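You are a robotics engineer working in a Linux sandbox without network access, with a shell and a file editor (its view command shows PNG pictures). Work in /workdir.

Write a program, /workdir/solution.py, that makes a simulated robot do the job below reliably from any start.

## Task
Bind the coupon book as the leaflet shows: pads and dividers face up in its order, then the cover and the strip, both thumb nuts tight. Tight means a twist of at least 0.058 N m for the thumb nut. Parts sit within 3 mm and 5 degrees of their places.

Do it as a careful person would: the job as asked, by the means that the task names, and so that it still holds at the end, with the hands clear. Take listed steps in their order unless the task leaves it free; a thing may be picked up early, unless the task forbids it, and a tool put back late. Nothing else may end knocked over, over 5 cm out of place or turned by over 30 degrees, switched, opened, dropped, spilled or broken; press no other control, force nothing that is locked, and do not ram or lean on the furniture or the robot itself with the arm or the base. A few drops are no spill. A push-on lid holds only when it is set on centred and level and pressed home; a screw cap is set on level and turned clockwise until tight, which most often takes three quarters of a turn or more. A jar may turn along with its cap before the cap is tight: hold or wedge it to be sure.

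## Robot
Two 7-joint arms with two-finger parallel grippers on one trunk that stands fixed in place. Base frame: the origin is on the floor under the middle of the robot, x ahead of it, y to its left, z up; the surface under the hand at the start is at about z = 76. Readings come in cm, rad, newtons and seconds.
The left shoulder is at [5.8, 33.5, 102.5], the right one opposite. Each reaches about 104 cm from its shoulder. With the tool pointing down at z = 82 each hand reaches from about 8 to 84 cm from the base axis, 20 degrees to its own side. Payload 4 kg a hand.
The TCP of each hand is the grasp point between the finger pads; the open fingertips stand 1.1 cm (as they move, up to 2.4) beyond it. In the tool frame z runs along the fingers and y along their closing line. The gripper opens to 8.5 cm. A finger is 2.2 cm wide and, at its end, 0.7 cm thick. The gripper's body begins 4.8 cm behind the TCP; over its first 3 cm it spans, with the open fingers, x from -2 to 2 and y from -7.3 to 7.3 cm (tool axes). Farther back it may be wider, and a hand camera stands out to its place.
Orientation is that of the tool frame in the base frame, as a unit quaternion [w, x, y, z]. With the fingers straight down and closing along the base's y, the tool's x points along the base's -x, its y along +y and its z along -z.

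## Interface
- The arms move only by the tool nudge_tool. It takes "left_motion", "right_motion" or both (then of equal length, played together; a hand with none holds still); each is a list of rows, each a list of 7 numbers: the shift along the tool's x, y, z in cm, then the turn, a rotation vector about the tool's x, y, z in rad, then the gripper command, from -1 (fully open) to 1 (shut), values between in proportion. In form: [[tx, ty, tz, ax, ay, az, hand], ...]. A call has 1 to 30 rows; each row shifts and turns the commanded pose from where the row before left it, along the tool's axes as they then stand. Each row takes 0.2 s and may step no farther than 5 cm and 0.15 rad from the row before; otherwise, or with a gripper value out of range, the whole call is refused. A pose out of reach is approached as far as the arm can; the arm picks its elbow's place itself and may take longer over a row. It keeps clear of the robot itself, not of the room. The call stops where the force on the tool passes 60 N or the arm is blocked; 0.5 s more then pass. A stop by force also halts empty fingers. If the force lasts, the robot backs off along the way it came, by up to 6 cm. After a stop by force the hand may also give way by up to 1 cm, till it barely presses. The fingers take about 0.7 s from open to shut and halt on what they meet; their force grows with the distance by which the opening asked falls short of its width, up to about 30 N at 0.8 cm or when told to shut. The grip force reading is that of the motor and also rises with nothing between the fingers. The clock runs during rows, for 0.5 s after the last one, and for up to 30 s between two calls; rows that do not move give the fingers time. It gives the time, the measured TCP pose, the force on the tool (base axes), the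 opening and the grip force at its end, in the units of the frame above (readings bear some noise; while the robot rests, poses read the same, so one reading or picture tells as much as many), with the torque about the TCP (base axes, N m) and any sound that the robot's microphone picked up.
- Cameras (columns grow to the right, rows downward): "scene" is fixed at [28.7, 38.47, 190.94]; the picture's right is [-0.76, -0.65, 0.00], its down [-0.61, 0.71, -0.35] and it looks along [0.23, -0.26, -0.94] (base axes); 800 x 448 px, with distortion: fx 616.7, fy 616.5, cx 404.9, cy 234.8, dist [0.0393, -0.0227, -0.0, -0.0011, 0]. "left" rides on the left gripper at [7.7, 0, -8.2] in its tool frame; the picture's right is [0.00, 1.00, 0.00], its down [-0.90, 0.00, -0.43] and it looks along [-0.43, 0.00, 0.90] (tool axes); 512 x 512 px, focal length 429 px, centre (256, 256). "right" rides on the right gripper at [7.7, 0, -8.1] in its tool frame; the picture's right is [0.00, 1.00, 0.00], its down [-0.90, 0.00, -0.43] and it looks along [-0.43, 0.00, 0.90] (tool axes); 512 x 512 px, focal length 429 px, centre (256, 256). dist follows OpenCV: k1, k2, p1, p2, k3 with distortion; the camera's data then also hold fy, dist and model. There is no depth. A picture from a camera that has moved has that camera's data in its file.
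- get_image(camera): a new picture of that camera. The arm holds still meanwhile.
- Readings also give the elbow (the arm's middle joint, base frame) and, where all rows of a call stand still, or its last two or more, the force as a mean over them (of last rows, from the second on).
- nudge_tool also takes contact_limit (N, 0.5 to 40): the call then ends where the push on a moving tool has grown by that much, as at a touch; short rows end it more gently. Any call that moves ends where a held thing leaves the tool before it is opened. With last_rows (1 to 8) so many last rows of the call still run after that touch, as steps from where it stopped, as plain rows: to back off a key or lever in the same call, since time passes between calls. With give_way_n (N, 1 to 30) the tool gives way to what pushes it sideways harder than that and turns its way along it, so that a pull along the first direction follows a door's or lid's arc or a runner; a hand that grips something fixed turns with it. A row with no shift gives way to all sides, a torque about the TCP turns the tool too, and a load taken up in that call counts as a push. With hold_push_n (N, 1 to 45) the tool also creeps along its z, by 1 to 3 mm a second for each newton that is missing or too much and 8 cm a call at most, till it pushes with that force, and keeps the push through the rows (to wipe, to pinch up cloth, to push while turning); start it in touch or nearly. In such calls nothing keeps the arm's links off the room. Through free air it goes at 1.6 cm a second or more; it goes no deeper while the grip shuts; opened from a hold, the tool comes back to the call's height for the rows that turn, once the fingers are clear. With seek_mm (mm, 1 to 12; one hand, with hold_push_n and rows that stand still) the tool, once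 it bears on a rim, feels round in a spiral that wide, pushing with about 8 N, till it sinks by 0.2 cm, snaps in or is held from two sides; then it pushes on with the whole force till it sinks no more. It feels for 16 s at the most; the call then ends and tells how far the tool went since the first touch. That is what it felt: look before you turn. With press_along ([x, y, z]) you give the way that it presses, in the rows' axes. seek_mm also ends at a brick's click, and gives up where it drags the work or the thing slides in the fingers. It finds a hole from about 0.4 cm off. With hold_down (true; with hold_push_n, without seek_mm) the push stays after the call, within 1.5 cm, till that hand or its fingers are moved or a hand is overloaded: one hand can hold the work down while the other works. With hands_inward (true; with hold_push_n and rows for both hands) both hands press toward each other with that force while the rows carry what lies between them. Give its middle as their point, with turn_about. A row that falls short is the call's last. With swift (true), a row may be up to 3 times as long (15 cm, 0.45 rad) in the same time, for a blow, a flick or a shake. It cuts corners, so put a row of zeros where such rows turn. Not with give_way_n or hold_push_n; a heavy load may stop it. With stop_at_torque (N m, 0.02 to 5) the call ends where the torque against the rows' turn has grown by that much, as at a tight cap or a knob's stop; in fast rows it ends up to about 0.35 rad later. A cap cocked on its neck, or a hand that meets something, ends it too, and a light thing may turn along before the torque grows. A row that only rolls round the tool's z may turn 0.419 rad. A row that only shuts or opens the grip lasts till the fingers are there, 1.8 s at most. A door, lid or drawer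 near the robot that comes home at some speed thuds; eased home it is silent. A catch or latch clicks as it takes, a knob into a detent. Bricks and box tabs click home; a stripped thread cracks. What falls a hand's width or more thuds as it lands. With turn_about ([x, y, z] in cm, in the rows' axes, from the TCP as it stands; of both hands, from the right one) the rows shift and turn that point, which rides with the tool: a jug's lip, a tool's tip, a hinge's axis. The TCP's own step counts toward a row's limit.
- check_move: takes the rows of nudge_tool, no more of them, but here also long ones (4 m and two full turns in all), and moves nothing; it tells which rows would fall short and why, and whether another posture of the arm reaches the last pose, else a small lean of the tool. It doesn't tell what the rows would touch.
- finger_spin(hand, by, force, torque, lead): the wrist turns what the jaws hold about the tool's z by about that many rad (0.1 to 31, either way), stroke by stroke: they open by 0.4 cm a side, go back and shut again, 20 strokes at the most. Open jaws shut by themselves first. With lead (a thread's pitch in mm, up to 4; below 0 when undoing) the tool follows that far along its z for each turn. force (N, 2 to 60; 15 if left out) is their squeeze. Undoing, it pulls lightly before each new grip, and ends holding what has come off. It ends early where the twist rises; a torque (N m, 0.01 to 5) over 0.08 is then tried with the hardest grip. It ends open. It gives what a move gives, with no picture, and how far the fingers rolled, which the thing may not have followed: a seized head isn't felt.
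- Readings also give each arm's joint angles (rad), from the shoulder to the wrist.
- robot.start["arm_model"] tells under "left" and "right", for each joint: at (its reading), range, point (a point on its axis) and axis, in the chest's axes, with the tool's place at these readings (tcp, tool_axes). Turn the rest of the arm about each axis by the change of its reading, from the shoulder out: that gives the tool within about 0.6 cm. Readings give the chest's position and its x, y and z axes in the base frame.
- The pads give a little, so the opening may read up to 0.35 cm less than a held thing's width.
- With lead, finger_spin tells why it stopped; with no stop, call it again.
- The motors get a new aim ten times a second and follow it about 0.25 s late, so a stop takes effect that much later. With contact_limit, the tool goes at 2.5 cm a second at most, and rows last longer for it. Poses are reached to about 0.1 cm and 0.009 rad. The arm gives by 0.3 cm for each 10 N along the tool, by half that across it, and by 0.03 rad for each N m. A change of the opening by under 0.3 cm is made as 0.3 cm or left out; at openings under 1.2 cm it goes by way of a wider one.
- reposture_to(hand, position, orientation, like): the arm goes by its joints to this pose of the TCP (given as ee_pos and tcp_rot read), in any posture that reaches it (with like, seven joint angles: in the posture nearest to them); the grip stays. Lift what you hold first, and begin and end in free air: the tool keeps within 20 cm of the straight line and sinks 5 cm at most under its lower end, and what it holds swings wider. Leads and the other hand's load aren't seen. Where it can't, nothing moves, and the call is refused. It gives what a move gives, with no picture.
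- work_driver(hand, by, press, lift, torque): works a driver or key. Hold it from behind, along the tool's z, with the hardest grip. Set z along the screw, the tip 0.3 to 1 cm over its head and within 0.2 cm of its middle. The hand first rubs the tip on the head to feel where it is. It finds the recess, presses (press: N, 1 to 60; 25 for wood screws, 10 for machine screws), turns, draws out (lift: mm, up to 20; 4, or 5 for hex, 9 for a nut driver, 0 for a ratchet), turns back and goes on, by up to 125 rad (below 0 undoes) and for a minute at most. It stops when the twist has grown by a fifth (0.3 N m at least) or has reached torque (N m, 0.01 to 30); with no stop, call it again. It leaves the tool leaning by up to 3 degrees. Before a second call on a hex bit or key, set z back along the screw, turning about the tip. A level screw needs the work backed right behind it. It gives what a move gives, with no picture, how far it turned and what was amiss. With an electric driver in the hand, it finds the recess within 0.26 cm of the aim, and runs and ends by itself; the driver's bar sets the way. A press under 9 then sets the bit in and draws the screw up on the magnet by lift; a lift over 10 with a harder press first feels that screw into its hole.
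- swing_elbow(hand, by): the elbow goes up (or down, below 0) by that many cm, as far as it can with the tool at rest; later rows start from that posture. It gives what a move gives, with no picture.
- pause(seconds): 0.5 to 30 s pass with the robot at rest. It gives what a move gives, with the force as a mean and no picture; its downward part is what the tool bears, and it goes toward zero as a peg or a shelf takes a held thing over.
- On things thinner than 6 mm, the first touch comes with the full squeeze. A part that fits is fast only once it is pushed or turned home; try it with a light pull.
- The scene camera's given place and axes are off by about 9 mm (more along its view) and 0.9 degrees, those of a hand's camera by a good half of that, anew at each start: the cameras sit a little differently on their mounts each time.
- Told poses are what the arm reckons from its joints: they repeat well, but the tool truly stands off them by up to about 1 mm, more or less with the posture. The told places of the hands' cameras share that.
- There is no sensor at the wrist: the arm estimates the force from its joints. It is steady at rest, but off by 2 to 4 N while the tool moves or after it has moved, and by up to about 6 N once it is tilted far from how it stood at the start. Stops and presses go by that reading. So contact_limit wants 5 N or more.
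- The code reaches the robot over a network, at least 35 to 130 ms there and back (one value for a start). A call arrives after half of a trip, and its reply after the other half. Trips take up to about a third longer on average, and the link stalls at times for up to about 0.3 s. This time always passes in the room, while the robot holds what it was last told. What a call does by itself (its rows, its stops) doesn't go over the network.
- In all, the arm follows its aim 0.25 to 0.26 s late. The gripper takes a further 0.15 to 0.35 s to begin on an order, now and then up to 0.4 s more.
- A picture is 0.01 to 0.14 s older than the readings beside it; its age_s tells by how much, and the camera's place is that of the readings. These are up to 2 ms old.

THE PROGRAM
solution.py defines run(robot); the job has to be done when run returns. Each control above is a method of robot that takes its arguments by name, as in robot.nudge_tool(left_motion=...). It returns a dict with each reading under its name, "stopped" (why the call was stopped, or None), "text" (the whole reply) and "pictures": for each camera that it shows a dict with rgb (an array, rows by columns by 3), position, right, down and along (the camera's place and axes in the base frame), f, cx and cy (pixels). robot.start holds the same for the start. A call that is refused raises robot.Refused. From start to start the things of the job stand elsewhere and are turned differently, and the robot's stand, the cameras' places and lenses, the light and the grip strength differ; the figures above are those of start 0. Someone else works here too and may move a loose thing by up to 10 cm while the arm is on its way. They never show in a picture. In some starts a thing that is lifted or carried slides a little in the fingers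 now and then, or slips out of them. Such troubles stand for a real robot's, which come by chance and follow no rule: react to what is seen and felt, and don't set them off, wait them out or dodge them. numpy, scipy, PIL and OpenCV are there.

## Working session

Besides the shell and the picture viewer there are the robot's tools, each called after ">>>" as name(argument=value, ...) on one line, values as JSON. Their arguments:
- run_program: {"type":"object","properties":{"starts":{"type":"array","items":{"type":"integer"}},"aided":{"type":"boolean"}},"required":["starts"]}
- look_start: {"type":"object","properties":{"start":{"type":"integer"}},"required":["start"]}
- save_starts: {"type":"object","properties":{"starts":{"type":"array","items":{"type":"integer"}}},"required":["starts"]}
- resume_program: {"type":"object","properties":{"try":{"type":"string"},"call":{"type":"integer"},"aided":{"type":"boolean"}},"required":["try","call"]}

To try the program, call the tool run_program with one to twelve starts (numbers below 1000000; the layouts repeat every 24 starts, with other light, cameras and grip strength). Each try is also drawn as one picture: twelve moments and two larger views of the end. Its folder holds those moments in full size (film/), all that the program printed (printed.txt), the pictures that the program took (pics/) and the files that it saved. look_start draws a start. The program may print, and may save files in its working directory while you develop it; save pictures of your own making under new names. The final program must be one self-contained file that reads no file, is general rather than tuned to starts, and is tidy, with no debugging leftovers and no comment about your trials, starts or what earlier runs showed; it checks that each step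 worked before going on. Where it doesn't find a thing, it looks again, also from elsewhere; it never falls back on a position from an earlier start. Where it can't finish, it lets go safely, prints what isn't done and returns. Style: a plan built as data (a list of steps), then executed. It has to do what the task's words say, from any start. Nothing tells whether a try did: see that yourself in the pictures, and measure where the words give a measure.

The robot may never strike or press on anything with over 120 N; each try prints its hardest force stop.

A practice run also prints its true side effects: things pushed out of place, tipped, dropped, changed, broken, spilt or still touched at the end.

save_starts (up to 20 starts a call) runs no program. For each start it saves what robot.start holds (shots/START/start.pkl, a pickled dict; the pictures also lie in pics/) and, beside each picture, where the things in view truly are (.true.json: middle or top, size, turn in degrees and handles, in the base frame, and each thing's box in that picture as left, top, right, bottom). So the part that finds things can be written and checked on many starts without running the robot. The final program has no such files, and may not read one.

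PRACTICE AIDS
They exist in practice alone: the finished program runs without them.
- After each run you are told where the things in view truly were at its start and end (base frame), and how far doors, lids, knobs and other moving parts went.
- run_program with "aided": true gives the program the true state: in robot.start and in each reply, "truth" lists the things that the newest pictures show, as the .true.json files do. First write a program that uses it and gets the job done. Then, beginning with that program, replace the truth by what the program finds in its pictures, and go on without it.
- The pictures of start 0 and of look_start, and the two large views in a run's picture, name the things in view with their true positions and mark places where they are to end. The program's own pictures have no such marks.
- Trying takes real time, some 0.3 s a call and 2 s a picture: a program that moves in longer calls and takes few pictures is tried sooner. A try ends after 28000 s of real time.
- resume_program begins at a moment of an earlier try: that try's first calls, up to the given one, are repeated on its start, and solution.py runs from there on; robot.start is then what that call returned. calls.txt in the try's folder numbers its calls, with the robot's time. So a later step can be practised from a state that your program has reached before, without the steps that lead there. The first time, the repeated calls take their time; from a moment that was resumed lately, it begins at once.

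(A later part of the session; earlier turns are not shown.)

>>> run_program(starts=[16,8,22,9,13,18,5,0,4,19,21,17], aided=true)

```text
start 16: the program ran to its end; ended at 812 s after 497 calls; force stops 0; side effects: none; picture: runs/033_start16/film.png
truly, at the start (base frame, cm): blue coupon pad middle [40.0, 23.0, 77.7], turned -90.0 degrees; teal tab divider middle [40.0, 58.4, 77.5], turned -90.0 degrees; green coupon pad middle [48.7, 75.5, 77.7], turned -90.0 degrees; brown tab divider middle [48.7, 5.9, 77.5], turned -90.0 degrees; yellow coupon pad middle [40.0, 6.5, 77.7], turned -90.0 degrees; red tab divider middle [31.3, 74.9, 77.5], turned -90.0 degrees; orange coupon pad middle [31.3, 59.0, 77.7], turned -90.0 degrees; white tab divider middle [48.7, 22.4, 77.5], turned -90.0 degrees; pink coupon pad middle [40.0, 75.5, 77.7], turned -90.0 degrees; floral front cover middle [31.3, 23.0, 77.5], turned -90.0 degrees; binding strip middle [48.7, 59.0, 77.5], turned -90.0 degrees; thumb nut middle [38.9, 44.6, 77.2], turned -71.0 degrees; thumb nut middle [27.1, 39.9, 77.2], turned -32.0 degrees; box lid middle [62.0, 4.0, 85.7], turned -90.0 degrees; back cover middle [44.5, 41.0, 79.3], turned -90.0 degrees; grey work board middle [39.5, 41.0, 76.7], turned -90.0 degrees
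truly, at the end (base frame, cm): blue coupon pad middle [46.4, 41.3, 77.2], turned -108.0 degrees; teal tab divider middle [46.2, 40.7, 77.6], turned -109.0 degrees; green coupon pad middle [46.4, 41.3, 78.0], turned -109.0 degrees; brown tab divider middle [46.3, 40.8, 78.3], turned -109.0 degrees; yellow coupon pad middle [46.4, 41.3, 78.7], turned -109.0 degrees; red tab divider middle [46.3, 40.8, 79.1], turned -109.0 degrees; orange coupon pad middle [46.4, 41.4, 79.5], turned -109.0 degrees; white tab divider middle [46.2, 40.7, 79.8], turned -108.0 degrees; pink coupon pad middle [46.4, 41.3, 80.2], turned -108.0 degrees; floral front cover middle [46.4, 41.3, 80.7], turned -108.0 degrees; binding strip middle [48.1, 40.8, 81.0], turned -108.0 degrees; thumb nut middle [46.8, 36.9, 81.7], turned -18.0 degrees; thumb nut middle [49.4, 44.5, 82.2], turned -69.0 degrees; grey work board middle [39.5, 41.1, 76.7], turned -90.0 degrees; back cover middle [46.4, 41.3, 79.3], turned -109.0 degrees
truly, parts that move: lemon print bag clip lever turns from 0 (shut) to 20 (open) degrees: -0 at the start, -0 to -0 on the way, -0 at the end; top right drawer cabinet drawer slides from 0 (shut) to 315 (open) mm: 0 at the start, 0 to 0 on the way, 0 at the end
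While laying the front cover on the posts: the front cover has left the fingers.
While setting on the left thumb nut: the book is not where it was.
While setting on the left thumb nut: the book is not where it was.
While setting on the left thumb nut: the thumb nut has left the fingers.
The coupon book is bound.

start 8: the program ran to its end; ended at 849 s after 451 calls; force stops 0; side effects: none; picture: runs/033_start8/film.png
truly, at the start (base frame, cm): blue coupon pad middle [40.0, 23.0, 77.7], turned -90.0 degrees; teal tab divider middle [40.0, 58.4, 77.5], turned -90.0 degrees; green coupon pad middle [48.7, 75.5, 77.7], turned -90.0 degrees; brown tab divider middle [48.7, 5.9, 77.5], turned -90.0 degrees; yellow coupon pad middle [40.0, 6.5, 77.7], turned -90.0 degrees; red tab divider middle [31.3, 74.9, 77.5], turned -90.0 degrees; orange coupon pad middle [31.3, 59.0, 77.7], turned -90.0 degrees; white tab divider middle [48.7, 22.4, 77.5], turned -90.0 degrees; pink coupon pad middle [40.0, 75.5, 77.7], turned -90.0 degrees; floral front cover middle [31.3, 23.0, 77.5], turned -90.0 degrees; binding strip middle [48.7, 59.0, 77.5], turned -90.0 degrees; thumb nut middle [31.2, 31.9, 77.2], turned -76.0 degrees; thumb nut middle [50.5, 41.9, 77.2], turned 140.0 degrees; box lid middle [62.0, 4.0, 85.7], turned -90.0 degrees; long marker cap middle [62.1, 73.2, 77.5], turned 83.0 degrees; back cover middle [44.5, 41.0, 79.3], turned -90.0 degrees
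truly, at the end (base frame, cm): blue coupon pad middle [44.7, 41.0, 77.2], turned -91.0 degrees; teal tab divider middle [44.7, 40.5, 77.5], turned -91.0 degrees; green coupon pad middle [44.7, 41.1, 77.9], turned -91.0 degrees; brown tab divider middle [44.7, 40.5, 78.3], turned -90.0 degrees; yellow coupon pad middle [44.7, 41.1, 78.7], turned -91.0 degrees; red tab divider middle [44.8, 40.5, 79.0], turned -90.0 degrees; orange coupon pad middle [44.8, 41.0, 79.4], turned -90.0 degrees; white tab divider middle [48.7, 22.4, 77.5], turned -90.0 degrees; pink coupon pad middle [44.7, 41.1, 80.0], turned -90.0 degrees; floral front cover middle [39.0, 38.5, 77.9], turned -84.0 degrees; binding strip middle [48.7, 59.0, 77.5], turned -90.0 degrees; thumb nut middle [31.2, 31.9, 77.2], turned -76.0 degrees; thumb nut middle [50.5, 41.9, 77.2], turned 140.0 degrees; grey work board middle [39.5, 41.0, 76.7], turned -90.0 degrees; back cover middle [44.7, 41.1, 79.3], turned -91.0 degrees
truly, parts that move: top right drawer cabinet drawer slides from 0 (shut) to 315 (open) mm: 0 at the start, 0 to 0 on the way, 0 at the end; lemon print bag clip lever turns from 0 (shut) to 20 (open) degrees: -0 at the start, -0 to -0 on the way, -0 at the end
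While laying the white divider on the posts: the white divider is not where it was.
While laying the white divider on the posts: the white divider is not where it was.
While laying the front cover on the posts: the front cover is not where it was.
While laying the front cover on the posts: the front cover is not where it was.
While laying the front cover on the posts: the fingers missed the front cover.
While laying the front cover on the posts: the front cover won't go on the posts.
While laying the front cover on the posts: the fingers missed the front cover.
While laying the front cover on the posts: the front cover can neither be taken nor slid.
While laying the front cover on the posts: the front cover can neither be taken nor slid.
While laying the front cover on the posts: the front cover can neither be taken nor slid.
While laying the front cover on the posts: the front cover can neither be taken nor slid.
While laying the front cover on the posts: the front cover can neither be taken nor slid.
Not done: laying the front cover on the posts; laying the binding strip on the posts; setting on the left thumb nut; setting on the right thumb nut; tightening.

start 22: the program ran to its end; ended at 745 s after 334 calls; force stops 0; side effects: none; picture: runs/033_start22/film.png
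truly, at the start (base frame, cm): blue coupon pad middle [45.0, 18.0, 77.7], turned -90.0 degrees; teal tab divider middle [45.0, 53.4, 77.5], turned -90.0 degrees; green coupon pad middle [53.7, 70.5, 77.7], turned -90.0 degrees; brown tab divider middle [53.7, 0.9, 77.5], turned -90.0 degrees; yellow coupon pad middle [45.0, 1.5, 77.7], turned -90.0 degrees; red tab divider middle [36.3, 69.9, 77.5], turned -90.0 degrees; orange coupon pad middle [36.3, 54.0, 77.7], turned -90.0 degrees; white tab divider middle [53.7, 17.4, 77.5], turned -90.0 degrees; pink coupon pad middle [45.0, 70.5, 77.7], turned -90.0 degrees; floral front cover middle [36.3, 18.0, 77.5], turned -90.0 degrees; binding strip middle [53.7, 54.0, 77.5], turned -90.0 degrees; thumb nut middle [44.5, 43.9, 77.2], turned -165.0 degrees; thumb nut middle [33.1, 28.2, 77.2], turned 135.0 degrees; long marker cap middle [67.1, 68.2, 77.5], turned 83.0 degrees; box lid middle [67.0, -1.0, 85.7], turned -90.0 degrees; back cover middle [49.5, 36.0, 79.3], turned -90.0 degrees
truly, at the end (base frame, cm): blue coupon pad middle [49.6, 36.0, 77.2], turned -89.0 degrees; teal tab divider middle [49.6, 35.4, 77.6], turned -89.0 degrees; green coupon pad middle [49.6, 36.1, 78.0], turned -88.0 degrees; brown tab divider middle [44.4, 34.9, 77.5], turned -88.0 degrees; yellow coupon pad middle [45.0, 1.5, 77.7], turned -90.0 degrees; red tab divider middle [36.3, 69.9, 77.5], turned -90.0 degrees; orange coupon pad middle [36.3, 54.0, 77.7], turned -90.0 degrees; white tab divider middle [53.7, 17.4, 77.5], turned -90.0 degrees; pink coupon pad middle [45.0, 70.5, 77.7], turned -90.0 degrees; floral front cover middle [36.3, 18.0, 77.5], turned -90.0 degrees; binding strip middle [53.7, 54.0, 77.5], turned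 -90.0 degrees; thumb nut middle [44.5, 43.9, 77.2], turned -165.0 degrees; thumb nut middle [33.1, 28.2, 77.2], turned 135.0 degrees; grey work board middle [44.5, 36.0, 76.7], turned -90.0 degrees; back cover middle [49.6, 36.1, 79.3], turned -89.0 degrees
truly, parts that move: top right drawer cabinet drawer slides from 0 (shut) to 315 (open) mm: 0 at the start, 0 to 0 on the way, 0 at the end
While laying the brown divider on the posts: the brown divider is not where it was.
While laying the brown divider on the posts: the brown divider has left the fingers.
While laying the brown divider on the posts: neither hand can get at the brown divider.
While laying the brown divider on the posts: neither hand can get at the brown divider.
While laying the brown divider on the posts: neither hand can get at the brown divider.
While laying the brown divider on the posts: neither hand can get at the brown divider.
While laying the brown divider on the posts: the fingers missed the brown divider.
While laying the brown divider on the posts: neither hand can get at the brown divider.
While laying the brown divider on the posts: neither hand can get at the brown divider.
While laying the brown divider on the posts: neither hand can get at the brown divider.
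Not done: laying the brown divider on the posts; laying the yellow pad on the posts; laying the red divider on the posts; laying the orange pad on the posts; laying the white divider on the posts; laying the pink pad on the posts; laying the front cover on the posts; laying the binding strip on the posts; setting on the left thumb nut; setting on the right thumb nut; tightening.

start 9: the program ran to its end; ended at 705 s after 589 calls; force stops 0; side effects: none; picture: runs/033_start9/film.png
truly, at the start (base frame, cm): blue coupon pad middle [40.0, 18.0, 77.7], turned -90.0 degrees; teal tab divider middle [40.0, 53.4, 77.5], turned -90.0 degrees; green coupon pad middle [48.7, 70.5, 77.7], turned -90.0 degrees; brown tab divider middle [48.7, 0.9, 77.5], turned -90.0 degrees; yellow coupon pad middle [40.0, 1.5, 77.7], turned -90.0 degrees; red tab divider middle [31.3, 69.9, 77.5], turned -90.0 degrees; orange coupon pad middle [31.3, 54.0, 77.7], turned -90.0 degrees; white tab divider middle [48.7, 17.4, 77.5], turned -90.0 degrees; pink coupon pad middle [40.0, 70.5, 77.7], turned -90.0 degrees; floral front cover middle [31.3, 18.0, 77.5], turned -90.0 degrees; binding strip middle [48.7, 54.0, 77.5], turned -90.0 degrees; thumb nut middle [36.3, 36.4, 77.2], turned 120.0 degrees; thumb nut middle [36.3, 29.2, 77.2], turned 47.0 degrees; box lid middle [62.0, -1.0, 85.7], turned -90.0 degrees; gift box middle [62.0, -1.0, 80.8], turned -90.0 degrees; blue card offcut middle [66.0, 13.0, 76.0], turned -28.0 degrees
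truly, at the end (base frame, cm): blue coupon pad middle [45.1, 35.8, 77.2], turned -92.0 degrees; teal tab divider middle [45.0, 35.3, 77.5], turned -92.0 degrees; green coupon pad middle [45.0, 35.8, 77.9], turned -92.0 degrees; brown tab divider middle [45.0, 35.3, 78.3], turned -92.0 degrees; yellow coupon pad middle [45.1, 35.9, 78.7], turned -92.0 degrees; red tab divider middle [45.0, 35.3, 79.0], turned -92.0 degrees; orange coupon pad middle [45.0, 35.9, 79.4], turned -92.0 degrees; white tab divider middle [45.0, 35.3, 79.8], turned -92.0 degrees; pink coupon pad middle [45.0, 35.9, 80.2], turned -92.0 degrees; floral front cover middle [40.4, 33.5, 78.7], turned -92.0 degrees; binding strip middle [48.7, 54.0, 77.5], turned -90.0 degrees; thumb nut middle [35.5, 36.4, 77.2], turned 123.0 degrees; thumb nut middle [36.3, 29.2, 77.2], turned 47.0 degrees; grey work board middle [39.5, 36.0, 76.7], turned -90.0 degrees; back cover middle [45.0, 35.8, 79.3], turned -92.0 degrees
truly, parts that move: top right drawer cabinet drawer slides from 0 (shut) to 315 (open) mm: 0 at the start, 0 to 0 on the way, 0 at the end; lemon print bag clip lever turns from 0 (shut) to 20 (open) degrees: -0 at the start, -0 to -0 on the way, -0 at the end
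While laying the front cover on the posts: the front cover has left the fingers.
While laying the front cover on the posts: the fingers missed the front cover.
While laying the front cover on the posts: the front cover has left the fingers.
While laying the front cover on the posts: the front cover can neither be taken nor slid.
While laying the front cover on the posts: the front cover can neither be taken nor slid.
While laying the front cover on the posts: the front cover can neither be taken nor slid.
While laying the front cover on the posts: the front cover can neither be taken nor slid.
While laying the front cover on the posts: the front cover can neither be taken nor slid.
While laying the front cover on the posts: the front cover can neither be taken nor slid.
While laying the front cover on the posts: the front cover can neither be taken nor slid.
Not done: laying the front cover on the posts; laying the binding strip on the posts; setting on the left thumb nut; setting on the right thumb nut; tightening.

start 13: the program ran to its end; ended at 643 s after 386 calls; force stops 0; side effects: none; picture: runs/033_start13/film.png
truly, at the start (base frame, cm): blue coupon pad middle [40.0, 18.0, 77.7], turned -90.0 degrees; teal tab divider middle [40.0, 53.4, 77.5], turned -90.0 degrees; green coupon pad middle [48.7, 70.5, 77.7], turned -90.0 degrees; brown tab divider middle [48.7, 0.9, 77.5], turned -90.0 degrees; yellow coupon pad middle [40.0, 1.5, 77.7], turned -90.0 degrees; red tab divider middle [31.3, 69.9, 77.5], turned -90.0 degrees; orange coupon pad middle [31.3, 54.0, 77.7], turned -90.0 degrees; white tab divider middle [48.7, 17.4, 77.5], turned -90.0 degrees; pink coupon pad middle [40.0, 70.5, 77.7], turned -90.0 degrees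; floral front cover middle [31.3, 18.0, 77.5], turned -90.0 degrees; binding strip middle [48.7, 54.0, 77.5], turned -90.0 degrees; thumb nut middle [49.2, 26.9, 77.2], turned 89.0 degrees; box lid middle [62.0, -1.0, 85.7], turned -90.0 degrees; long marker cap middle [62.1, 68.2, 77.5], turned 83.0 degrees; lilac crystal pen middle [65.5, 69.8, 77.4], turned 85.0 degrees; white pencil middle [67.5, 68.7, 77.4], turned 83.0 degrees
truly, at the end (base frame, cm): blue coupon pad middle [43.8, 36.5, 77.2], turned -101.0 degrees; teal tab divider middle [43.7, 36.0, 77.6], turned -101.0 degrees; green coupon pad middle [43.8, 36.6, 78.0], turned -101.0 degrees; brown tab divider middle [43.8, 36.0, 78.3], turned -101.0 degrees; yellow coupon pad middle [43.9, 36.6, 78.7], turned -101.0 degrees; red tab divider middle [43.7, 36.0, 79.1], turned -101.0 degrees; orange coupon pad middle [43.8, 36.6, 79.5], turned -101.0 degrees; white tab divider middle [43.8, 36.0, 79.8], turned -101.0 degrees; pink coupon pad middle [43.9, 36.6, 80.2], turned -101.0 degrees; floral front cover middle [43.9, 36.6, 80.7], turned -101.0 degrees; binding strip middle [45.6, 36.3, 80.9], turned -101.0 degrees; thumb nut middle [46.4, 40.2, 81.7], turned 149.0 degrees; thumb nut middle [44.8, 32.3, 82.2], turned 126.0 degrees; grey work board middle [39.5, 36.0, 76.7], turned -90.0 degrees; back cover middle [43.8, 36.6, 79.3], turned -101.0 degrees
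truly, parts that move: top right drawer cabinet drawer slides from 0 (shut) to 315 (open) mm: 0 at the start, 0 to 0 on the way, 0 at the end; lemon print bag clip lever turns from 0 (shut) to 20 (open) degrees: -0 at the start, -0 to -0 on the way, -0 at the end; embosser lever turns from -22 (shut) to 2 (open) degrees: -22 at the start, -22 to -22 on the way, -22 at the end; grey floral bag clip lever turns from 0 (shut) to 20 (open) degrees: -0 at the start, -0 to -0 on the way, -0 at the end
The coupon book is bound.

start 18: the program ran to its end; ended at 667 s after 395 calls; force stops 0; side effects: none; picture: runs/033_start18/film.png
truly, at the start (base frame, cm): blue coupon pad middle [45.0, 18.0, 77.7], turned -90.0 degrees; teal tab divider middle [45.0, 53.4, 77.5], turned -90.0 degrees; green coupon pad middle [53.7, 70.5, 77.7], turned -90.0 degrees; brown tab divider middle [53.7, 0.9, 77.5], turned -90.0 degrees; yellow coupon pad middle [45.0, 1.5, 77.7], turned -90.0 degrees; red tab divider middle [36.3, 69.9, 77.5], turned -90.0 degrees; orange coupon pad middle [36.3, 54.0, 77.7], turned -90.0 degrees; white tab divider middle [53.7, 17.4, 77.5], turned -90.0 degrees; pink coupon pad middle [45.0, 70.5, 77.7], turned -90.0 degrees; floral front cover middle [36.3, 18.0, 77.5], turned -90.0 degrees; binding strip middle [53.7, 54.0, 77.5], turned -90.0 degrees; thumb nut middle [32.9, 41.3, 77.2], turned -43.0 degrees; thumb nut middle [41.8, 40.4, 77.2], turned -117.0 degrees; box lid middle [67.0, -1.0, 85.7], turned -90.0 degrees; gift box middle [67.0, -1.0, 80.8], turned -90.0 degrees; grey work board middle [44.5, 36.0, 76.7], turned -90.0 degrees
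truly, at the end (base frame, cm): blue coupon pad middle [48.7, 36.4, 77.2], turned -101.0 degrees; teal tab divider middle [48.6, 35.9, 77.6], turned -101.0 degrees; green coupon pad middle [48.8, 36.4, 78.0], turned -101.0 degrees; brown tab divider middle [48.6, 35.8, 78.3], turned -101.0 degrees; yellow coupon pad middle [48.8, 36.4, 78.7], turned -101.0 degrees; red tab divider middle [48.7, 35.9, 79.1], turned -101.0 degrees; orange coupon pad middle [48.8, 36.4, 79.5], turned -101.0 degrees; white tab divider middle [48.7, 35.9, 79.8], turned -101.0 degrees; pink coupon pad middle [48.8, 36.5, 80.2], turned -101.0 degrees; floral front cover middle [48.8, 36.5, 80.7], turned -101.0 degrees; binding strip middle [50.5, 36.1, 80.9], turned -101.0 degrees; thumb nut middle [49.8, 32.1, 82.2], turned -74.0 degrees; thumb nut middle [51.3, 40.0, 81.7], turned -53.0 degrees; grey work board middle [44.5, 36.1, 76.7], turned -90.0 degrees; back cover middle [48.8, 36.4, 79.3], turned -101.0 degrees
truly, parts that move: lemon print bag clip lever turns from 0 (shut) to 20 (open) degrees: -0 at the start, -0 to -0 on the way, -0 at the end; top right drawer cabinet drawer slides from 0 (shut) to 315 (open) mm: 0 at the start, 0 to 0 on the way, 0 at the end; grey floral bag clip lever turns from 0 (shut) to 20 (open) degrees: -0 at the start, -0 to -0 on the way, -0 at the end
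While setting on the left thumb nut: the thumb nut has left the fingers.
The coupon book is bound.

start 5: the program ran to its end; ended at 1153 s after 646 calls; force stops 0; side effects: book nut0 is still touched; book cover is still touched; picture: runs/033_start5/film.png
truly, at the start (base frame, cm): blue coupon pad middle [51.6, 2.1, 77.7], turned -135.0 degrees; teal tab divider middle [76.6, 27.2, 77.5], turned -135.0 degrees; green coupon pad middle [94.9, 33.1, 77.7], turned -135.0 degrees; brown tab divider middle [45.7, -16.1, 77.5], turned -135.0 degrees; yellow coupon pad middle [40.0, -9.5, 77.7], turned -135.0 degrees; red tab divider middle [82.2, 45.0, 77.5], turned -135.0 degrees; orange coupon pad middle [70.9, 33.7, 77.7], turned -135.0 degrees; white tab divider middle [57.3, -4.4, 77.5], turned -135.0 degrees; pink coupon pad middle [88.7, 39.3, 77.7], turned -135.0 degrees; floral front cover middle [45.5, 8.3, 77.5], turned -135.0 degrees; binding strip middle [83.2, 21.4, 77.5], turned -135.0 degrees; thumb nut middle [72.9, 9.8, 77.2], turned 157.0 degrees; thumb nut middle [60.7, 13.9, 77.2], turned -152.0 degrees; box lid middle [53.7, -26.9, 85.7], turned -135.0 degrees; gift box middle [53.7, -26.9, 80.8], turned -135.0 degrees; blue card offcut middle [66.4, -19.8, 76.0], turned -73.0 degrees
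truly, at the end (base frame, cm): blue coupon pad middle [67.6, 11.6, 77.2], turned -137.0 degrees; teal tab divider middle [67.1, 11.1, 77.6], turned -136.0 degrees; green coupon pad middle [67.5, 11.5, 77.9], turned -136.0 degrees; brown tab divider middle [67.1, 11.1, 78.3], turned -136.0 degrees; yellow coupon pad middle [67.6, 11.6, 78.7], turned -136.0 degrees; red tab divider middle [67.1, 11.1, 79.1], turned -137.0 degrees; orange coupon pad middle [67.5, 11.5, 79.4], turned -136.0 degrees; white tab divider middle [67.2, 11.2, 79.8], turned -136.0 degrees; pink coupon pad middle [67.6, 11.6, 80.2], turned -136.0 degrees; floral front cover middle [67.6, 11.6, 80.6], turned -136.0 degrees; binding strip middle [68.8, 10.3, 80.9], turned -136.0 degrees; thumb nut middle [71.7, 13.0, 81.7], turned -100.0 degrees; thumb nut middle [65.9, 7.5, 82.2], turned -150.0 degrees; back cover middle [67.6, 11.5, 79.3], turned -136.0 degrees; grey work board middle [64.0, 15.2, 76.7], turned -135.0 degrees; book leaflet middle [80.3, -1.2, 89.3], turned -135.0 degrees
truly, parts that move: top right drawer cabinet drawer slides from 0 (shut) to 315 (open) mm: 0 at the start, 0 to 0 on the way, 0 at the end; lemon print bag clip lever turns from 0 (shut) to 20 (open) degrees: -0 at the start, -0 to -0 on the way, -0 at the end
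While laying the brown divider on the posts: the fingers missed the brown divider.
While laying the brown divider on the posts: the brown divider won't go on the posts.
While laying the brown divider on the posts: the brown divider has left the fingers.
While laying the binding strip on the posts: the binding strip has left the fingers.
While laying the binding strip on the posts: the fingers missed the binding strip.
While laying the binding strip on the posts: the fingers missed the binding strip.
While laying the binding strip on the posts: the fingers missed the binding strip.
While laying the binding strip on the posts: the fingers missed the binding strip.
While laying the binding strip on the posts: the fingers missed the binding strip.
While laying the binding strip on the posts: neither hand can get at the binding strip.
CRASH ^^^^^^^^^^^^^^^^^^^^^^^^^^^^^^^^^^^^^^^^^^^^^
  File "solution.py", line 2229, in dev_call
    if time.time() - T0 > DEV.get("limit", 6600): raise RuntimeError("out of real time")
                                                  ^^^^^^^^^^^^^^^^^^^^^^^^^^^^^^^^^^^^^^
RuntimeError: out of real time

start 0: the program ran to its end; ended at 429 s after 294 calls; force stops 0; side effects: none; picture: runs/033_start0/film.png
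truly, at the start (base frame, cm): blue coupon pad middle [48.1, -8.5, 77.7], turned -135.0 degrees; teal tab divider middle [73.1, 16.5, 77.5], turned -135.0 degrees; green coupon pad middle [91.4, 22.5, 77.7], turned -135.0 degrees; brown tab divider middle [42.1, -26.7, 77.5], turned -135.0 degrees; yellow coupon pad middle [36.4, -20.2, 77.7], turned -135.0 degrees; red tab divider middle [78.6, 34.4, 77.5], turned -135.0 degrees; orange coupon pad middle [67.4, 23.1, 77.7], turned -135.0 degrees; white tab divider middle [53.8, -15.1, 77.5], turned -135.0 degrees; pink coupon pad middle [85.2, 28.6, 77.7], turned -135.0 degrees; floral front cover middle [41.9, -2.3, 77.5], turned -135.0 degrees; binding strip middle [79.7, 10.8, 77.5], turned -135.0 degrees; thumb nut middle [54.2, 0.6, 77.2], turned -37.0 degrees; thumb nut middle [61.2, 6.7, 77.2], turned 180.0 degrees; box lid middle [50.2, -37.5, 85.7], turned -135.0 degrees; gift box middle [50.2, -37.5, 80.8], turned -135.0 degrees; blue card offcut middle [62.9, -30.4, 76.0], turned -73.0 degrees
truly, at the end (base frame, cm): blue coupon pad middle [64.1, 1.2, 77.2], turned -136.0 degrees; teal tab divider middle [63.7, 0.9, 77.5], turned -136.0 degrees; green coupon pad middle [64.2, 1.2, 77.9], turned -135.0 degrees; brown tab divider middle [63.8, 0.8, 78.3], turned -136.0 degrees; yellow coupon pad middle [64.2, 1.2, 78.7], turned -136.0 degrees; red tab divider middle [63.7, 0.8, 79.0], turned -136.0 degrees; orange coupon pad middle [64.2, 1.2, 79.4], turned -136.0 degrees; white tab divider middle [63.7, 0.8, 79.8], turned -136.0 degrees; pink coupon pad middle [64.2, 1.2, 80.1], turned -136.0 degrees; floral front cover middle [64.1, 1.2, 80.6], turned -136.0 degrees; binding strip middle [65.4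, -0.1, 80.9], turned -136.0 degrees; thumb nut middle [62.6, -2.9, 82.2], turned -48.0 degrees; thumb nut middle [68.3, 2.7, 82.2], turned 169.0 degrees; box lid middle [50.2, -37.5, 85.7], turned -135.0 degrees; gift box middle [50.2, -37.5, 80.8], turned -135.0 degrees
truly, parts that move: top right drawer cabinet drawer slides from 0 (shut) to 315 (open) mm: 0 at the start, 0 to 0 on the way, 0 at the end; lemon print bag clip lever turns from 0 (shut) to 20 (open) degrees: -0 at the start, -0 to -0 on the way, -0 at the end
While tightening: the book is not where it was.
Not done: tightening.

start 4: the program ran to its end; ended at 633 s after 391 calls; force stops 0; side effects: none; picture: runs/033_start4/film.png
truly, at the start (base frame, cm): blue coupon pad middle [48.1, -15.6, 77.7], turned -135.0 degrees; teal tab divider middle [73.1, 9.5, 77.5], turned -135.0 degrees; green coupon pad middle [91.4, 15.4, 77.7], turned -135.0 degrees; brown tab divider middle [42.1, -33.8, 77.5], turned -135.0 degrees; yellow coupon pad middle [36.4, -27.2, 77.7], turned -135.0 degrees; red tab divider middle [78.6, 27.3, 77.5], turned -135.0 degrees; orange coupon pad middle [67.4, 16.1, 77.7], turned -135.0 degrees; white tab divider middle [53.8, -22.1, 77.5], turned -135.0 degrees; pink coupon pad middle [85.2, 21.6, 77.7], turned -135.0 degrees; floral front cover middle [41.9, -9.4, 77.5], turned -135.0 degrees; binding strip middle [79.7, 3.7, 77.5], turned -135.0 degrees; thumb nut middle [57.1, 8.2, 77.2], turned -101.0 degrees; thumb nut middle [68.9, -8.1, 77.2], turned 53.0 degrees; box lid middle [50.2, -44.5, 85.7], turned -135.0 degrees; gift box middle [50.2, -44.5, 80.8], turned -135.0 degrees; grey work board middle [60.5, -2.5, 76.7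], turned -135.0 degrees
truly, at the end (base frame, cm): blue coupon pad middle [64.8, -6.2, 77.2], turned -156.0 degrees; teal tab divider middle [64.3, -6.4, 77.6], turned -155.0 degrees; green coupon pad middle [64.9, -6.2, 77.9], turned -155.0 degrees; brown tab divider middle [64.3, -6.4, 78.3], turned -155.0 degrees; yellow coupon pad middle [64.9, -6.2, 78.7], turned -155.0 degrees; red tab divider middle [64.3, -6.4, 79.1], turned -155.0 degrees; orange coupon pad middle [64.9, -6.2, 79.5], turned -155.0 degrees; white tab divider middle [64.3, -6.4, 79.8], turned -155.0 degrees; pink coupon pad middle [64.8, -6.2, 80.2], turned -155.0 degrees; floral front cover middle [64.8, -6.2, 80.7], turned -155.0 degrees; binding strip middle [65.6, -7.8, 80.9], turned -155.0 degrees; thumb nut middle [62.0, -9.4, 81.7], turned -83.0 degrees; thumb nut middle [69.3, -6.1, 82.2], turned 33.0 degrees; box lid middle [50.2, -44.5, 85.7], turned -135.0 degrees; gift box middle [50.2, -44.5, 80.8], turned -135.0 degrees
truly, parts that move: embosser lever turns from -22 (shut) to 2 (open) degrees: -22 at the start, -22 to -22 on the way, -22 at the end; lemon print bag clip lever turns from 0 (shut) to 20 (open) degrees: -0 at the start, -0 to -0 on the way, -0 at the end
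The coupon book is bound.

start 19: the program ran to its end; ended at 791 s after 470 calls; force stops 0; side effects: none; picture: runs/033_start19/film.png
truly, at the start (base frame, cm): blue coupon pad middle [51.6, -4.9, 77.7], turned -135.0 degrees; teal tab divider middle [76.6, 20.1, 77.5], turned -135.0 degrees; green coupon pad middle [94.9, 26.0, 77.7], turned -135.0 degrees; brown tab divider middle [45.7, -23.2, 77.5], turned -135.0 degrees; yellow coupon pad middle [40.0, -16.6, 77.7], turned -135.0 degrees; red tab divider middle [82.2, 37.9, 77.5], turned -135.0 degrees; orange coupon pad middle [70.9, 26.7, 77.7], turned -135.0 degrees; white tab divider middle [57.3, -11.5, 77.5], turned -135.0 degrees; pink coupon pad middle [88.7, 32.2, 77.7], turned -135.0 degrees; floral front cover middle [45.5, 1.2, 77.5], turned -135.0 degrees; binding strip middle [83.2, 14.4, 77.5], turned -135.0 degrees; thumb nut middle [60.2, 6.4, 77.2], turned -135.0 degrees; thumb nut middle [52.5, 12.4, 77.2], turned -90.0 degrees; box lid middle [53.7, -33.9, 85.7], turned -135.0 degrees; gift box middle [53.7, -33.9, 80.8], turned -135.0 degrees; grey work board middle [64.0, 8.1, 76.7], turned -135.0 degrees
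truly, at the end (base frame, cm): blue coupon pad middle [67.6, 5.4, 77.2], turned -143.0 degrees; teal tab divider middle [67.1, 5.0, 77.6], turned -143.0 degrees; green coupon pad middle [67.6, 5.4, 77.9], turned -143.0 degrees; brown tab divider middle [67.1, 5.0, 78.3], turned -142.0 degrees; yellow coupon pad middle [67.5, 5.4, 78.7], turned -142.0 degrees; red tab divider middle [67.1, 5.0, 79.1], turned -142.0 degrees; orange coupon pad middle [67.6, 5.4, 79.5], turned -143.0 degrees; white tab divider middle [67.1, 5.0, 79.8], turned -143.0 degrees; pink coupon pad middle [67.6, 5.4, 80.2], turned -142.0 degrees; floral front cover middle [67.7, 5.4, 80.7], turned -142.0 degrees; binding strip middle [68.8, 3.9, 80.9], turned -142.0 degrees; thumb nut middle [71.9, 6.4, 81.7], turned 177.0 degrees; thumb nut middle [65.5, 1.5, 82.2], turned -111.0 degrees; box lid middle [53.7, -33.9, 85.7], turned -135.0 degrees
truly, parts that move: top right drawer cabinet drawer slides from 0 (shut) to 315 (open) mm: 0 at the start, 0 to 0 on the way, 0 at the end; lemon print bag clip lever turns from 0 (shut) to 20 (open) degrees: -0 at the start, -0 to -0 on the way, -0 at the end
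While laying the green pad on the posts: the green pad has left the fingers.
While laying the green pad on the posts: the green pad has left the fingers.
While laying the green pad on the posts: the green pad has left the fingers.
While laying the green pad on the posts: the fingers missed the green pad.
While setting on the right thumb nut: the thumb nut has left the fingers.
The coupon book is bound.

start 21: the program ran to its end; ended at 552 s after 324 calls; force stops 0; side effects: book strip is still touched; book nut1 is still touched; picture: runs/033_start21/film.png
truly, at the start (base frame, cm): blue coupon pad middle [51.6, -4.9, 77.7], turned -135.0 degrees; teal tab divider middle [76.6, 20.1, 77.5], turned -135.0 degrees; green coupon pad middle [94.9, 26.0, 77.7], turned -135.0 degrees; brown tab divider middle [45.7, -23.2, 77.5], turned -135.0 degrees; yellow coupon pad middle [40.0, -16.6, 77.7], turned -135.0 degrees; red tab divider middle [82.2, 37.9, 77.5], turned -135.0 degrees; orange coupon pad middle [70.9, 26.7, 77.7], turned -135.0 degrees; white tab divider middle [57.3, -11.5, 77.5], turned -135.0 degrees; pink coupon pad middle [88.7, 32.2, 77.7], turned -135.0 degrees; floral front cover middle [45.5, 1.2, 77.5], turned -135.0 degrees; binding strip middle [83.2, 14.4, 77.5], turned -135.0 degrees; thumb nut middle [51.1, 9.3, 77.2], turned -63.0 degrees; thumb nut middle [60.7, 20.9, 77.2], turned -88.0 degrees; box lid middle [53.7, -33.9, 85.7], turned -135.0 degrees; grey work board middle [64.0, 8.1, 76.7], turned -135.0 degrees; gift box middle [53.7, -33.9, 80.8], turned -135.0 degrees
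truly, at the end (base frame, cm): blue coupon pad middle [67.5, 4.8, 77.2], turned -135.0 degrees; teal tab divider middle [67.1, 4.4, 77.6], turned -135.0 degrees; green coupon pad middle [67.5, 4.8, 77.9], turned -135.0 degrees; brown tab divider middle [67.1, 4.4, 78.3], turned -135.0 degrees; yellow coupon pad middle [67.6, 4.8, 78.7], turned -135.0 degrees; red tab divider middle [67.1, 4.4, 79.1], turned -135.0 degrees; orange coupon pad middle [67.6, 4.8, 79.5], turned -135.0 degrees; white tab divider middle [67.1, 4.4, 79.8], turned -135.0 degrees; pink coupon pad middle [67.6, 4.8, 80.2], turned -135.0 degrees; floral front cover middle [67.7, 4.8, 80.7], turned -135.0 degrees; binding strip middle [68.9, 3.6, 81.0], turned -135.0 degrees; thumb nut middle [66.0, 0.7, 82.2], turned -63.0 degrees; thumb nut middle [71.7, 6.3, 81.8], turned 55.0 degrees; back cover middle [67.6, 4.8, 79.3], turned -135.0 degrees; grey work board middle [64.0, 8.1, 76.7], turned -135.0 degrees; book leaflet middle [80.3, -8.3, 89.3], turned -135.0 degrees
truly, parts that move: top right drawer cabinet drawer slides from 0 (shut) to 315 (open) mm: 0 at the start, 0 to 0 on the way, 0 at the end; lemon print bag clip lever turns from 0 (shut) to 20 (open) degrees: -0 at the start, -0 to -0 on the way, -0 at the end; grey floral bag clip lever turns from 0 (shut) to 20 (open) degrees: -0 at the start, -0 to -0 on the way, -0 at the end
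CRASH ^^^^^^^^^^^^^^^^^^^^^^^^^^^^^^^^^^^^^^^^^^^^^
  File "solution.py", line 2229, in dev_call
    if time.time() - T0 > DEV.get("limit", 6600): raise RuntimeError("out of real time")
                                                  ^^^^^^^^^^^^^^^^^^^^^^^^^^^^^^^^^^^^^^
RuntimeError: out of real time

start 17: the program ran to its end; ended at 748 s after 432 calls; force stops 0; side effects: none; picture: runs/033_start17/film.png
truly, at the start (base frame, cm): blue coupon pad middle [40.0, 18.0, 77.7], turned -90.0 degrees; teal tab divider middle [40.0, 53.4, 77.5], turned -90.0 degrees; green coupon pad middle [48.7, 70.5, 77.7], turned -90.0 degrees; brown tab divider middle [48.7, 0.9, 77.5], turned -90.0 degrees; yellow coupon pad middle [40.0, 1.5, 77.7], turned -90.0 degrees; red tab divider middle [31.3, 69.9, 77.5], turned -90.0 degrees; orange coupon pad middle [31.3, 54.0, 77.7], turned -90.0 degrees; white tab divider middle [48.7, 17.4, 77.5], turned -90.0 degrees; pink coupon pad middle [40.0, 70.5, 77.7], turned -90.0 degrees; floral front cover middle [31.3, 18.0, 77.5], turned -90.0 degrees; binding strip middle [48.7, 54.0, 77.5], turned -90.0 degrees; thumb nut middle [37.4, 38.1, 77.2], turned 117.0 degrees; thumb nut middle [28.6, 5.7, 77.2], turned -148.0 degrees; box lid middle [62.0, -1.0, 85.7], turned -90.0 degrees; book leaflet middle [62.6, 35.9, 89.3], turned -90.0 degrees; back cover middle [44.5, 36.0, 79.3], turned -90.0 degrees
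truly, at the end (base frame, cm): blue coupon pad middle [43.8, 36.6, 77.2], turned -103.0 degrees; teal tab divider middle [43.7, 36.0, 77.6], turned -103.0 degrees; green coupon pad middle [43.8, 36.6, 78.0], turned -103.0 degrees; brown tab divider middle [43.7, 36.0, 78.3], turned -103.0 degrees; yellow coupon pad middle [43.8, 36.6, 78.7], turned -103.0 degrees; red tab divider middle [43.7, 36.0, 79.1], turned -103.0 degrees; orange coupon pad middle [43.8, 36.6, 79.5], turned -103.0 degrees; white tab divider middle [43.7, 36.0, 79.8], turned -103.0 degrees; pink coupon pad middle [43.9, 36.6, 80.2], turned -103.0 degrees; floral front cover middle [43.9, 36.6, 80.7], turned -103.0 degrees; binding strip middle [45.6, 36.1, 80.9], turned -103.0 degrees; thumb nut middle [46.5, 40.1, 81.7], turned 137.0 degrees; thumb nut middle [44.7, 32.2, 82.2], turned 166.0 degrees; grey work board middle [39.5, 36.0, 76.7], turned -90.0 degrees; back cover middle [43.8, 36.6, 79.3], turned -103.0 degrees
truly, parts that move: top right drawer cabinet drawer slides from 0 (shut) to 315 (open) mm: 0 at the start, 0 to 0 on the way, 0 at the end; lemon print bag clip lever turns from 0 (shut) to 20 (open) degrees: -0 at the start, -0 to -0 on the way, -0 at the end
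While setting on the right thumb nut: the thumb nut has left the fingers.
The coupon book is bound.
```

```bash
cd /workdir; for s in 16 13 18 5 4 19 21 17; do echo "--- $s"; grep "^X" runs/033_start$s/dev.txt | grep -v "^X A[0-9] \|^X A1[01] " | sed 's/X //; s/ real.*//; s/\[[-0-9., ]\{30,\}\]//g; s/strip z/sz/' | cut -c1-150; done
```

```text
--- 16
before rel 248 z 82.2 book ([44.4, 41.5], -90.0) sz 80.9 tilt 0 hold z 86.49 F -1 t 644
holder dz -0.48
variant (16, 1, (5.5, -2.2), 18, 35) left [ 6.95 -3.65  6.04] tilt 70 span 167.0 rel 248 z 82.2 book ([44.5, 41.7], -90.0) sz 81.2 tilt 4 hold z 82.16
A12 d 161.0 total 2155.0 rel 253 z 81.7 book ([44.9, 41.7], -94.0) sz 81.1 tilt 3 hold z 82.20 F 18 t 736
A13 d 161.0 total 2316.0 rel 92 z 81.7 book ([44.9, 41.7], -94.0) sz 81.0 tilt 2 hold z 82.21 F 18 t 742
A14 d 2.0 total 2318.0 rel 90 z 81.7 book ([45.4, 41.5], -99.0) sz 81.0 tilt 2 hold z 82.20 F 18 t 748
twist closed 0.069 idle 0.037   rel 90 z 81.7 book ([45.4, 41.5], -99.0) sz 81.0 tilt 2 hold z 82.21 F 17 t 770
push2 rel 90 z 81.7 book ([45.5, 41.6], -99.0) sz 81.1 tilt 3 hold z 82.07 F 35 t 776
B0 d 0.0 total 2318.0 rel 90 z 81.7 book ([46.0, 41.4], -104.0) sz 81.1 tilt 3 hold z 82.06 F 34 t 782
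free rel 91 z 81.7 book ([45.9, 41.1], -104.0) sz 81.0 tilt 0 hold z 84.05 F -3 t 788
free turned rel 91 z 81.7 book ([46.4, 41.3], -109.0) sz 81.0 tilt 0 hold z 84.05 F -3 t 794
end rel 91 z 81.7 book ([46.4, 41.3], -109.0) sz 81.0 tilt 0 hold z 88.13 F -2 t 798
--- 13
before rel 199 z 82.2 book ([44.5, 36.2], -89.0) sz 80.9 tilt 0 hold z 86.53 F 1 t 473
holder dz -0.39
variant (13, -1, (-2, -0.8), 6, 30) left [ 3.78 -1.83  6.04] tilt 70 span 167.0 rel 199 z 82.2 book ([44.6, 36.2], -89.0) sz 80.9 tilt 0 hold z 82.25 
A12 d 168.0 total 2167.0 rel 192 z 81.7 book ([44.6, 36.2], -90.0) sz 81.0 tilt 0 hold z 82.31 F 6 t 565
A13 d 163.0 total 2330.0 rel 29 z 81.7 book ([44.6, 36.2], -90.0) sz 80.9 tilt 0 hold z 82.32 F 6 t 571
A14 d 138.0 total 2468.0 rel 251 z 81.7 book ([44.6, 36.1], -91.0) sz 80.9 tilt 0 hold z 82.33 F 6 t 577
A15 d 1.0 total 2469.0 rel 250 z 81.7 book ([44.7, 36.0], -93.0) sz 81.0 tilt 1 hold z 82.32 F 7 t 584
twist closed 0.001 idle -0.158   rel 250 z 81.7 book ([44.5, 36.2], -91.0) sz 80.9 tilt 0 hold z 82.28 F 5 t 606
push2 rel 250 z 81.7 book ([44.6, 36.3], -91.0) sz 80.9 tilt 0 hold z 82.20 F 30 t 611
B0 d 0.0 total 2469.0 rel 250 z 81.7 book ([44.7, 36.5], -91.0) sz 80.9 tilt 0 hold z 82.20 F 29 t 618
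free rel 250 z 81.7 book ([44.7, 36.5], -91.0) sz 80.9 tilt 0 hold z 83.61 F -0 t 621
free turned rel 250 z 81.7 book ([43.8, 36.6], -101.0) sz 80.9 tilt 0 hold z 83.63 F -0 t 627
end rel 250 z 81.7 book ([43.8, 36.6], -101.0) sz 80.9 tilt 0 hold z 87.68 F 1 t 631
--- 18
before rel 332 z 82.2 book ([49.6, 35.9], -90.0) sz 80.9 tilt 0 hold z 86.68 F -2 t 487
holder dz -0.35
variant (18, -1, (-2, -0.8), 18, 35) left [ 3.78 -1.83  6.04] tilt 70 span 167.0 rel 333 z 82.2 book ([49.6, 36.1], -90.0) sz 80.9 tilt 1 hold z 82.30
A12 d 167.0 total 2173.0 rel 320 z 81.7 book ([49.8, 36.2], -90.0) sz 80.9 tilt 0 hold z 82.34 F 19 t 586
A13 d 160.0 total 2333.0 rel 160 z 81.7 book ([49.8, 36.2], -90.0) sz 80.9 tilt 0 hold z 82.33 F 18 t 592
A14 d 111.0 total 2444.0 rel 49 z 81.7 book ([49.8, 36.3], -90.0) sz 80.9 tilt 0 hold z 82.33 F 18 t 599
A15 d 1.0 total 2445.0 rel 48 z 81.7 book ([49.9, 36.3], -90.0) sz 80.9 tilt 0 hold z 82.33 F 19 t 606
twist closed 0.016 idle -0.064   rel 48 z 81.7 book ([49.8, 36.4], -89.0) sz 80.9 tilt 0 hold z 82.32 F 18 t 628
push2 rel 48 z 81.7 book ([49.8, 36.5], -89.0) sz 80.9 tilt 0 hold z 82.25 F 35 t 633
B0 d -1.0 total 2444.0 rel 49 z 81.7 book ([50.0, 36.6], -90.0) sz 80.9 tilt 0 hold z 82.24 F 35 t 639
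free rel 49 z 81.7 book ([49.7, 36.2], -90.0) sz 80.9 tilt 0 hold z 84.20 F -3 t 645
free turned rel 48 z 81.7 book ([48.8, 36.4], -101.0) sz 80.9 tilt 0 hold z 84.20 F -2 t 651
end rel 48 z 81.7 book ([48.8, 36.4], -101.0) sz 80.9 tilt 0 hold z 88.27 F -2 t 656
--- 5
before rel 292 z 82.2 book ([67.6, 11.7], -134.0) sz 80.9 tilt 180 hold z 87.14 F 1 t 1024
holder dz -0.37
variant (5, -1, (-5, -1.6), 6, 18) left [ 6.79 -2.08  6.28] tilt 63 span 167.0 rel 292 z 82.2 book ([67.6, 11.7], -134.0) sz 80.9 tilt 180 hold z 82.5
A12 d 167.0 total 2174.0 rel 278 z 81.7 book ([67.6, 11.6], -135.0) sz 80.9 tilt 180 hold z 82.56 F 6 t 1131
A13 d 166.0 total 2340.0 rel 112 z 81.7 book ([67.6, 11.6], -135.0) sz 80.9 tilt 180 hold z 82.56 F 6 t 1139
A14 d 75.0 total 2415.0 rel 37 z 81.7 book ([67.6, 11.4], -138.0) sz 80.9 tilt 180 hold z 82.57 F 6 t 1146
A15 d 1.0 total 2416.0 rel 36 z 81.7 book ([67.6, 11.5], -136.0) sz 80.9 tilt 180 hold z 82.57 F 6 t 1153
--- 4
before rel 14 z 82.2 book ([64.3, -5.8], -134.0) sz 80.9 tilt 0 hold z 86.71 F 2 t 454
holder dz -0.28
variant (4, 1, (-2, 0.2), 30, 6) right [-3.78 -0.83  6.04] tilt 70 span 167.0 rel 14 z 82.2 book ([64.4, -5.9], -135.0) sz 81.0 tilt 2 hold z 82.34 F 
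A12 d 167.0 total 2179.0 rel 355 z 81.7 book ([64.4, -6.1], -136.0) sz 80.9 tilt 1 hold z 82.36 F 29 t 556
A13 d 167.0 total 2346.0 rel 188 z 81.7 book ([64.4, -6.1], -136.0) sz 80.9 tilt 0 hold z 82.37 F 29 t 563
A14 d 116.0 total 2462.0 rel 72 z 81.7 book ([64.4, -6.1], -136.0) sz 80.9 tilt 0 hold z 82.36 F 29 t 570
A15 d 0.0 total 2462.0 rel 72 z 81.7 book ([64.4, -6.1], -137.0) sz 80.9 tilt 0 hold z 82.36 F 29 t 577
twist closed 0.047 idle -0.115   rel 72 z 81.7 book ([64.4, -6.1], -137.0) sz 80.9 tilt 0 hold z 82.36 F 28 t 598
push2 rel 72 z 81.7 book ([64.3, -6.1], -136.0) sz 80.9 tilt 0 hold z 82.47 F 6 t 603
B0 d 0.0 total 2462.0 rel 72 z 81.7 book ([64.4, -5.5], -144.0) sz 80.9 tilt 0 hold z 82.49 F 7 t 610
free rel 72 z 81.7 book ([64.2, -5.7], -144.0) sz 80.9 tilt 0 hold z 84.21 F 2 t 612
free turned rel 72 z 81.7 book ([64.9, -6.1], -155.0) sz 80.9 tilt 0 hold z 84.17 F 2 t 617
end rel 72 z 81.7 book ([64.9, -6.1], -155.0) sz 80.9 tilt 0 hold z 88.30 F 2 t 622
--- 19
before rel 359 z 82.2 book ([67.8, 4.7], -133.0) sz 80.9 tilt 0 hold z 86.84 F -1 t 575
holder dz -0.45
variant (19, -1, (-2, 0.2), 18, 35) left [ 3.61 -0.73  6.28] tilt 63 span 167.0 rel 0 z 82.2 book ([68.0, 4.8], -133.0) sz 80.9 tilt 0 hold z 82.42 F 
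A12 d 167.0 total 2172.0 rel 348 z 81.7 book ([68.1, 4.9], -134.0) sz 80.9 tilt 0 hold z 82.45 F 18 t 695
A13 d 167.0 total 2339.0 rel 181 z 81.7 book ([68.1, 4.9], -134.0) sz 80.9 tilt 0 hold z 82.45 F 18 t 703
A14 d 164.0 total 2503.0 rel 17 z 81.6 book ([68.1, 4.8], -134.0) sz 80.9 tilt 0 hold z 82.44 F 18 t 711
A15 d 58.0 total 2561.0 rel 319 z 81.6 book ([68.1, 4.9], -134.0) sz 80.9 tilt 0 hold z 82.43 F 17 t 720
A16 d -1.0 total 2560.0 rel 320 z 81.6 book ([68.1, 4.9], -134.0) sz 80.9 tilt 0 hold z 82.43 F 18 t 729
twist closed 0.147 idle 0.124   rel 320 z 81.6 book ([68.1, 5.0], -134.0) sz 80.9 tilt 1 hold z 82.44 F 17 t 751
push2 rel 320 z 81.6 book ([68.1, 5.0], -134.0) sz 80.9 tilt 0 hold z 82.37 F 34 t 757
B0 d 1.0 total 2561.0 rel 319 z 81.6 book ([68.2, 5.1], -134.0) sz 80.9 tilt 0 hold z 82.37 F 34 t 765
free rel 320 z 81.7 book ([67.8, 4.8], -134.0) sz 80.9 tilt 0 hold z 84.33 F -3 t 770
free turned rel 320 z 81.7 book ([67.6, 5.4], -143.0) sz 80.9 tilt 0 hold z 84.38 F -2 t 775
end rel 320 z 81.7 book ([67.6, 5.4], -143.0) sz 80.9 tilt 0 hold z 89.13 F -1 t 780
--- 21
before rel 36 z 82.2 book ([67.6, 4.8], -135.0) sz 80.9 tilt 0 hold z 86.69 F 4 t 438
holder dz -0.35
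variant (21, -1, (-2, 0.2), 6, 30) left [ 3.61 -0.73  6.28] tilt 63 span 167.0 rel 36 z 82.2 book ([67.6, 4.8], -135.0) sz 80.9 tilt 0 hold z 82.54 F 
--- 17
before rel 207 z 82.2 book ([44.6, 36.0], -90.0) sz 80.9 tilt 0 hold z 86.55 F 2 t 572
holder dz -0.29
variant (17, -1, (-2, -0.8), 12, 30) left [ 3.78 -1.83  6.04] tilt 70 span 167.0 rel 207 z 82.2 book ([44.6, 36.1], -90.0) sz 80.9 tilt 0 hold z 82.36
A12 d 167.0 total 2173.0 rel 194 z 81.7 book ([44.6, 36.2], -90.0) sz 80.9 tilt 0 hold z 82.41 F 12 t 666
A13 d 166.0 total 2339.0 rel 28 z 81.7 book ([44.7, 36.2], -91.0) sz 80.9 tilt 0 hold z 82.40 F 12 t 673
A14 d 148.0 total 2487.0 rel 240 z 81.7 book ([44.6, 36.2], -91.0) sz 80.9 tilt 0 hold z 82.40 F 12 t 679
A15 d 0.0 total 2487.0 rel 240 z 81.7 book ([44.7, 36.1], -92.0) sz 80.9 tilt 0 hold z 82.38 F 12 t 686
twist closed 0.216 idle 0.072   rel 240 z 81.7 book ([44.7, 36.2], -92.0) sz 80.9 tilt 0 hold z 82.37 F 12 t 709
push2 rel 240 z 81.6 book ([44.7, 36.3], -92.0) sz 80.9 tilt 0 hold z 82.31 F 30 t 714
B0 d 0.0 total 2487.0 rel 240 z 81.7 book ([44.8, 36.4], -92.0) sz 80.9 tilt 0 hold z 82.29 F 30 t 720
free rel 240 z 81.7 book ([44.7, 36.3], -92.0) sz 80.9 tilt 0 hold z 83.71 F 2 t 724
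free turned rel 240 z 81.7 book ([43.8, 36.6], -103.0) sz 80.9 tilt 0 hold z 83.73 F 2 t 730
end rel 240 z 81.7 book ([43.8, 36.6], -103.0) sz 80.9 tilt 0 hold z 87.83 F 3 t 734
```

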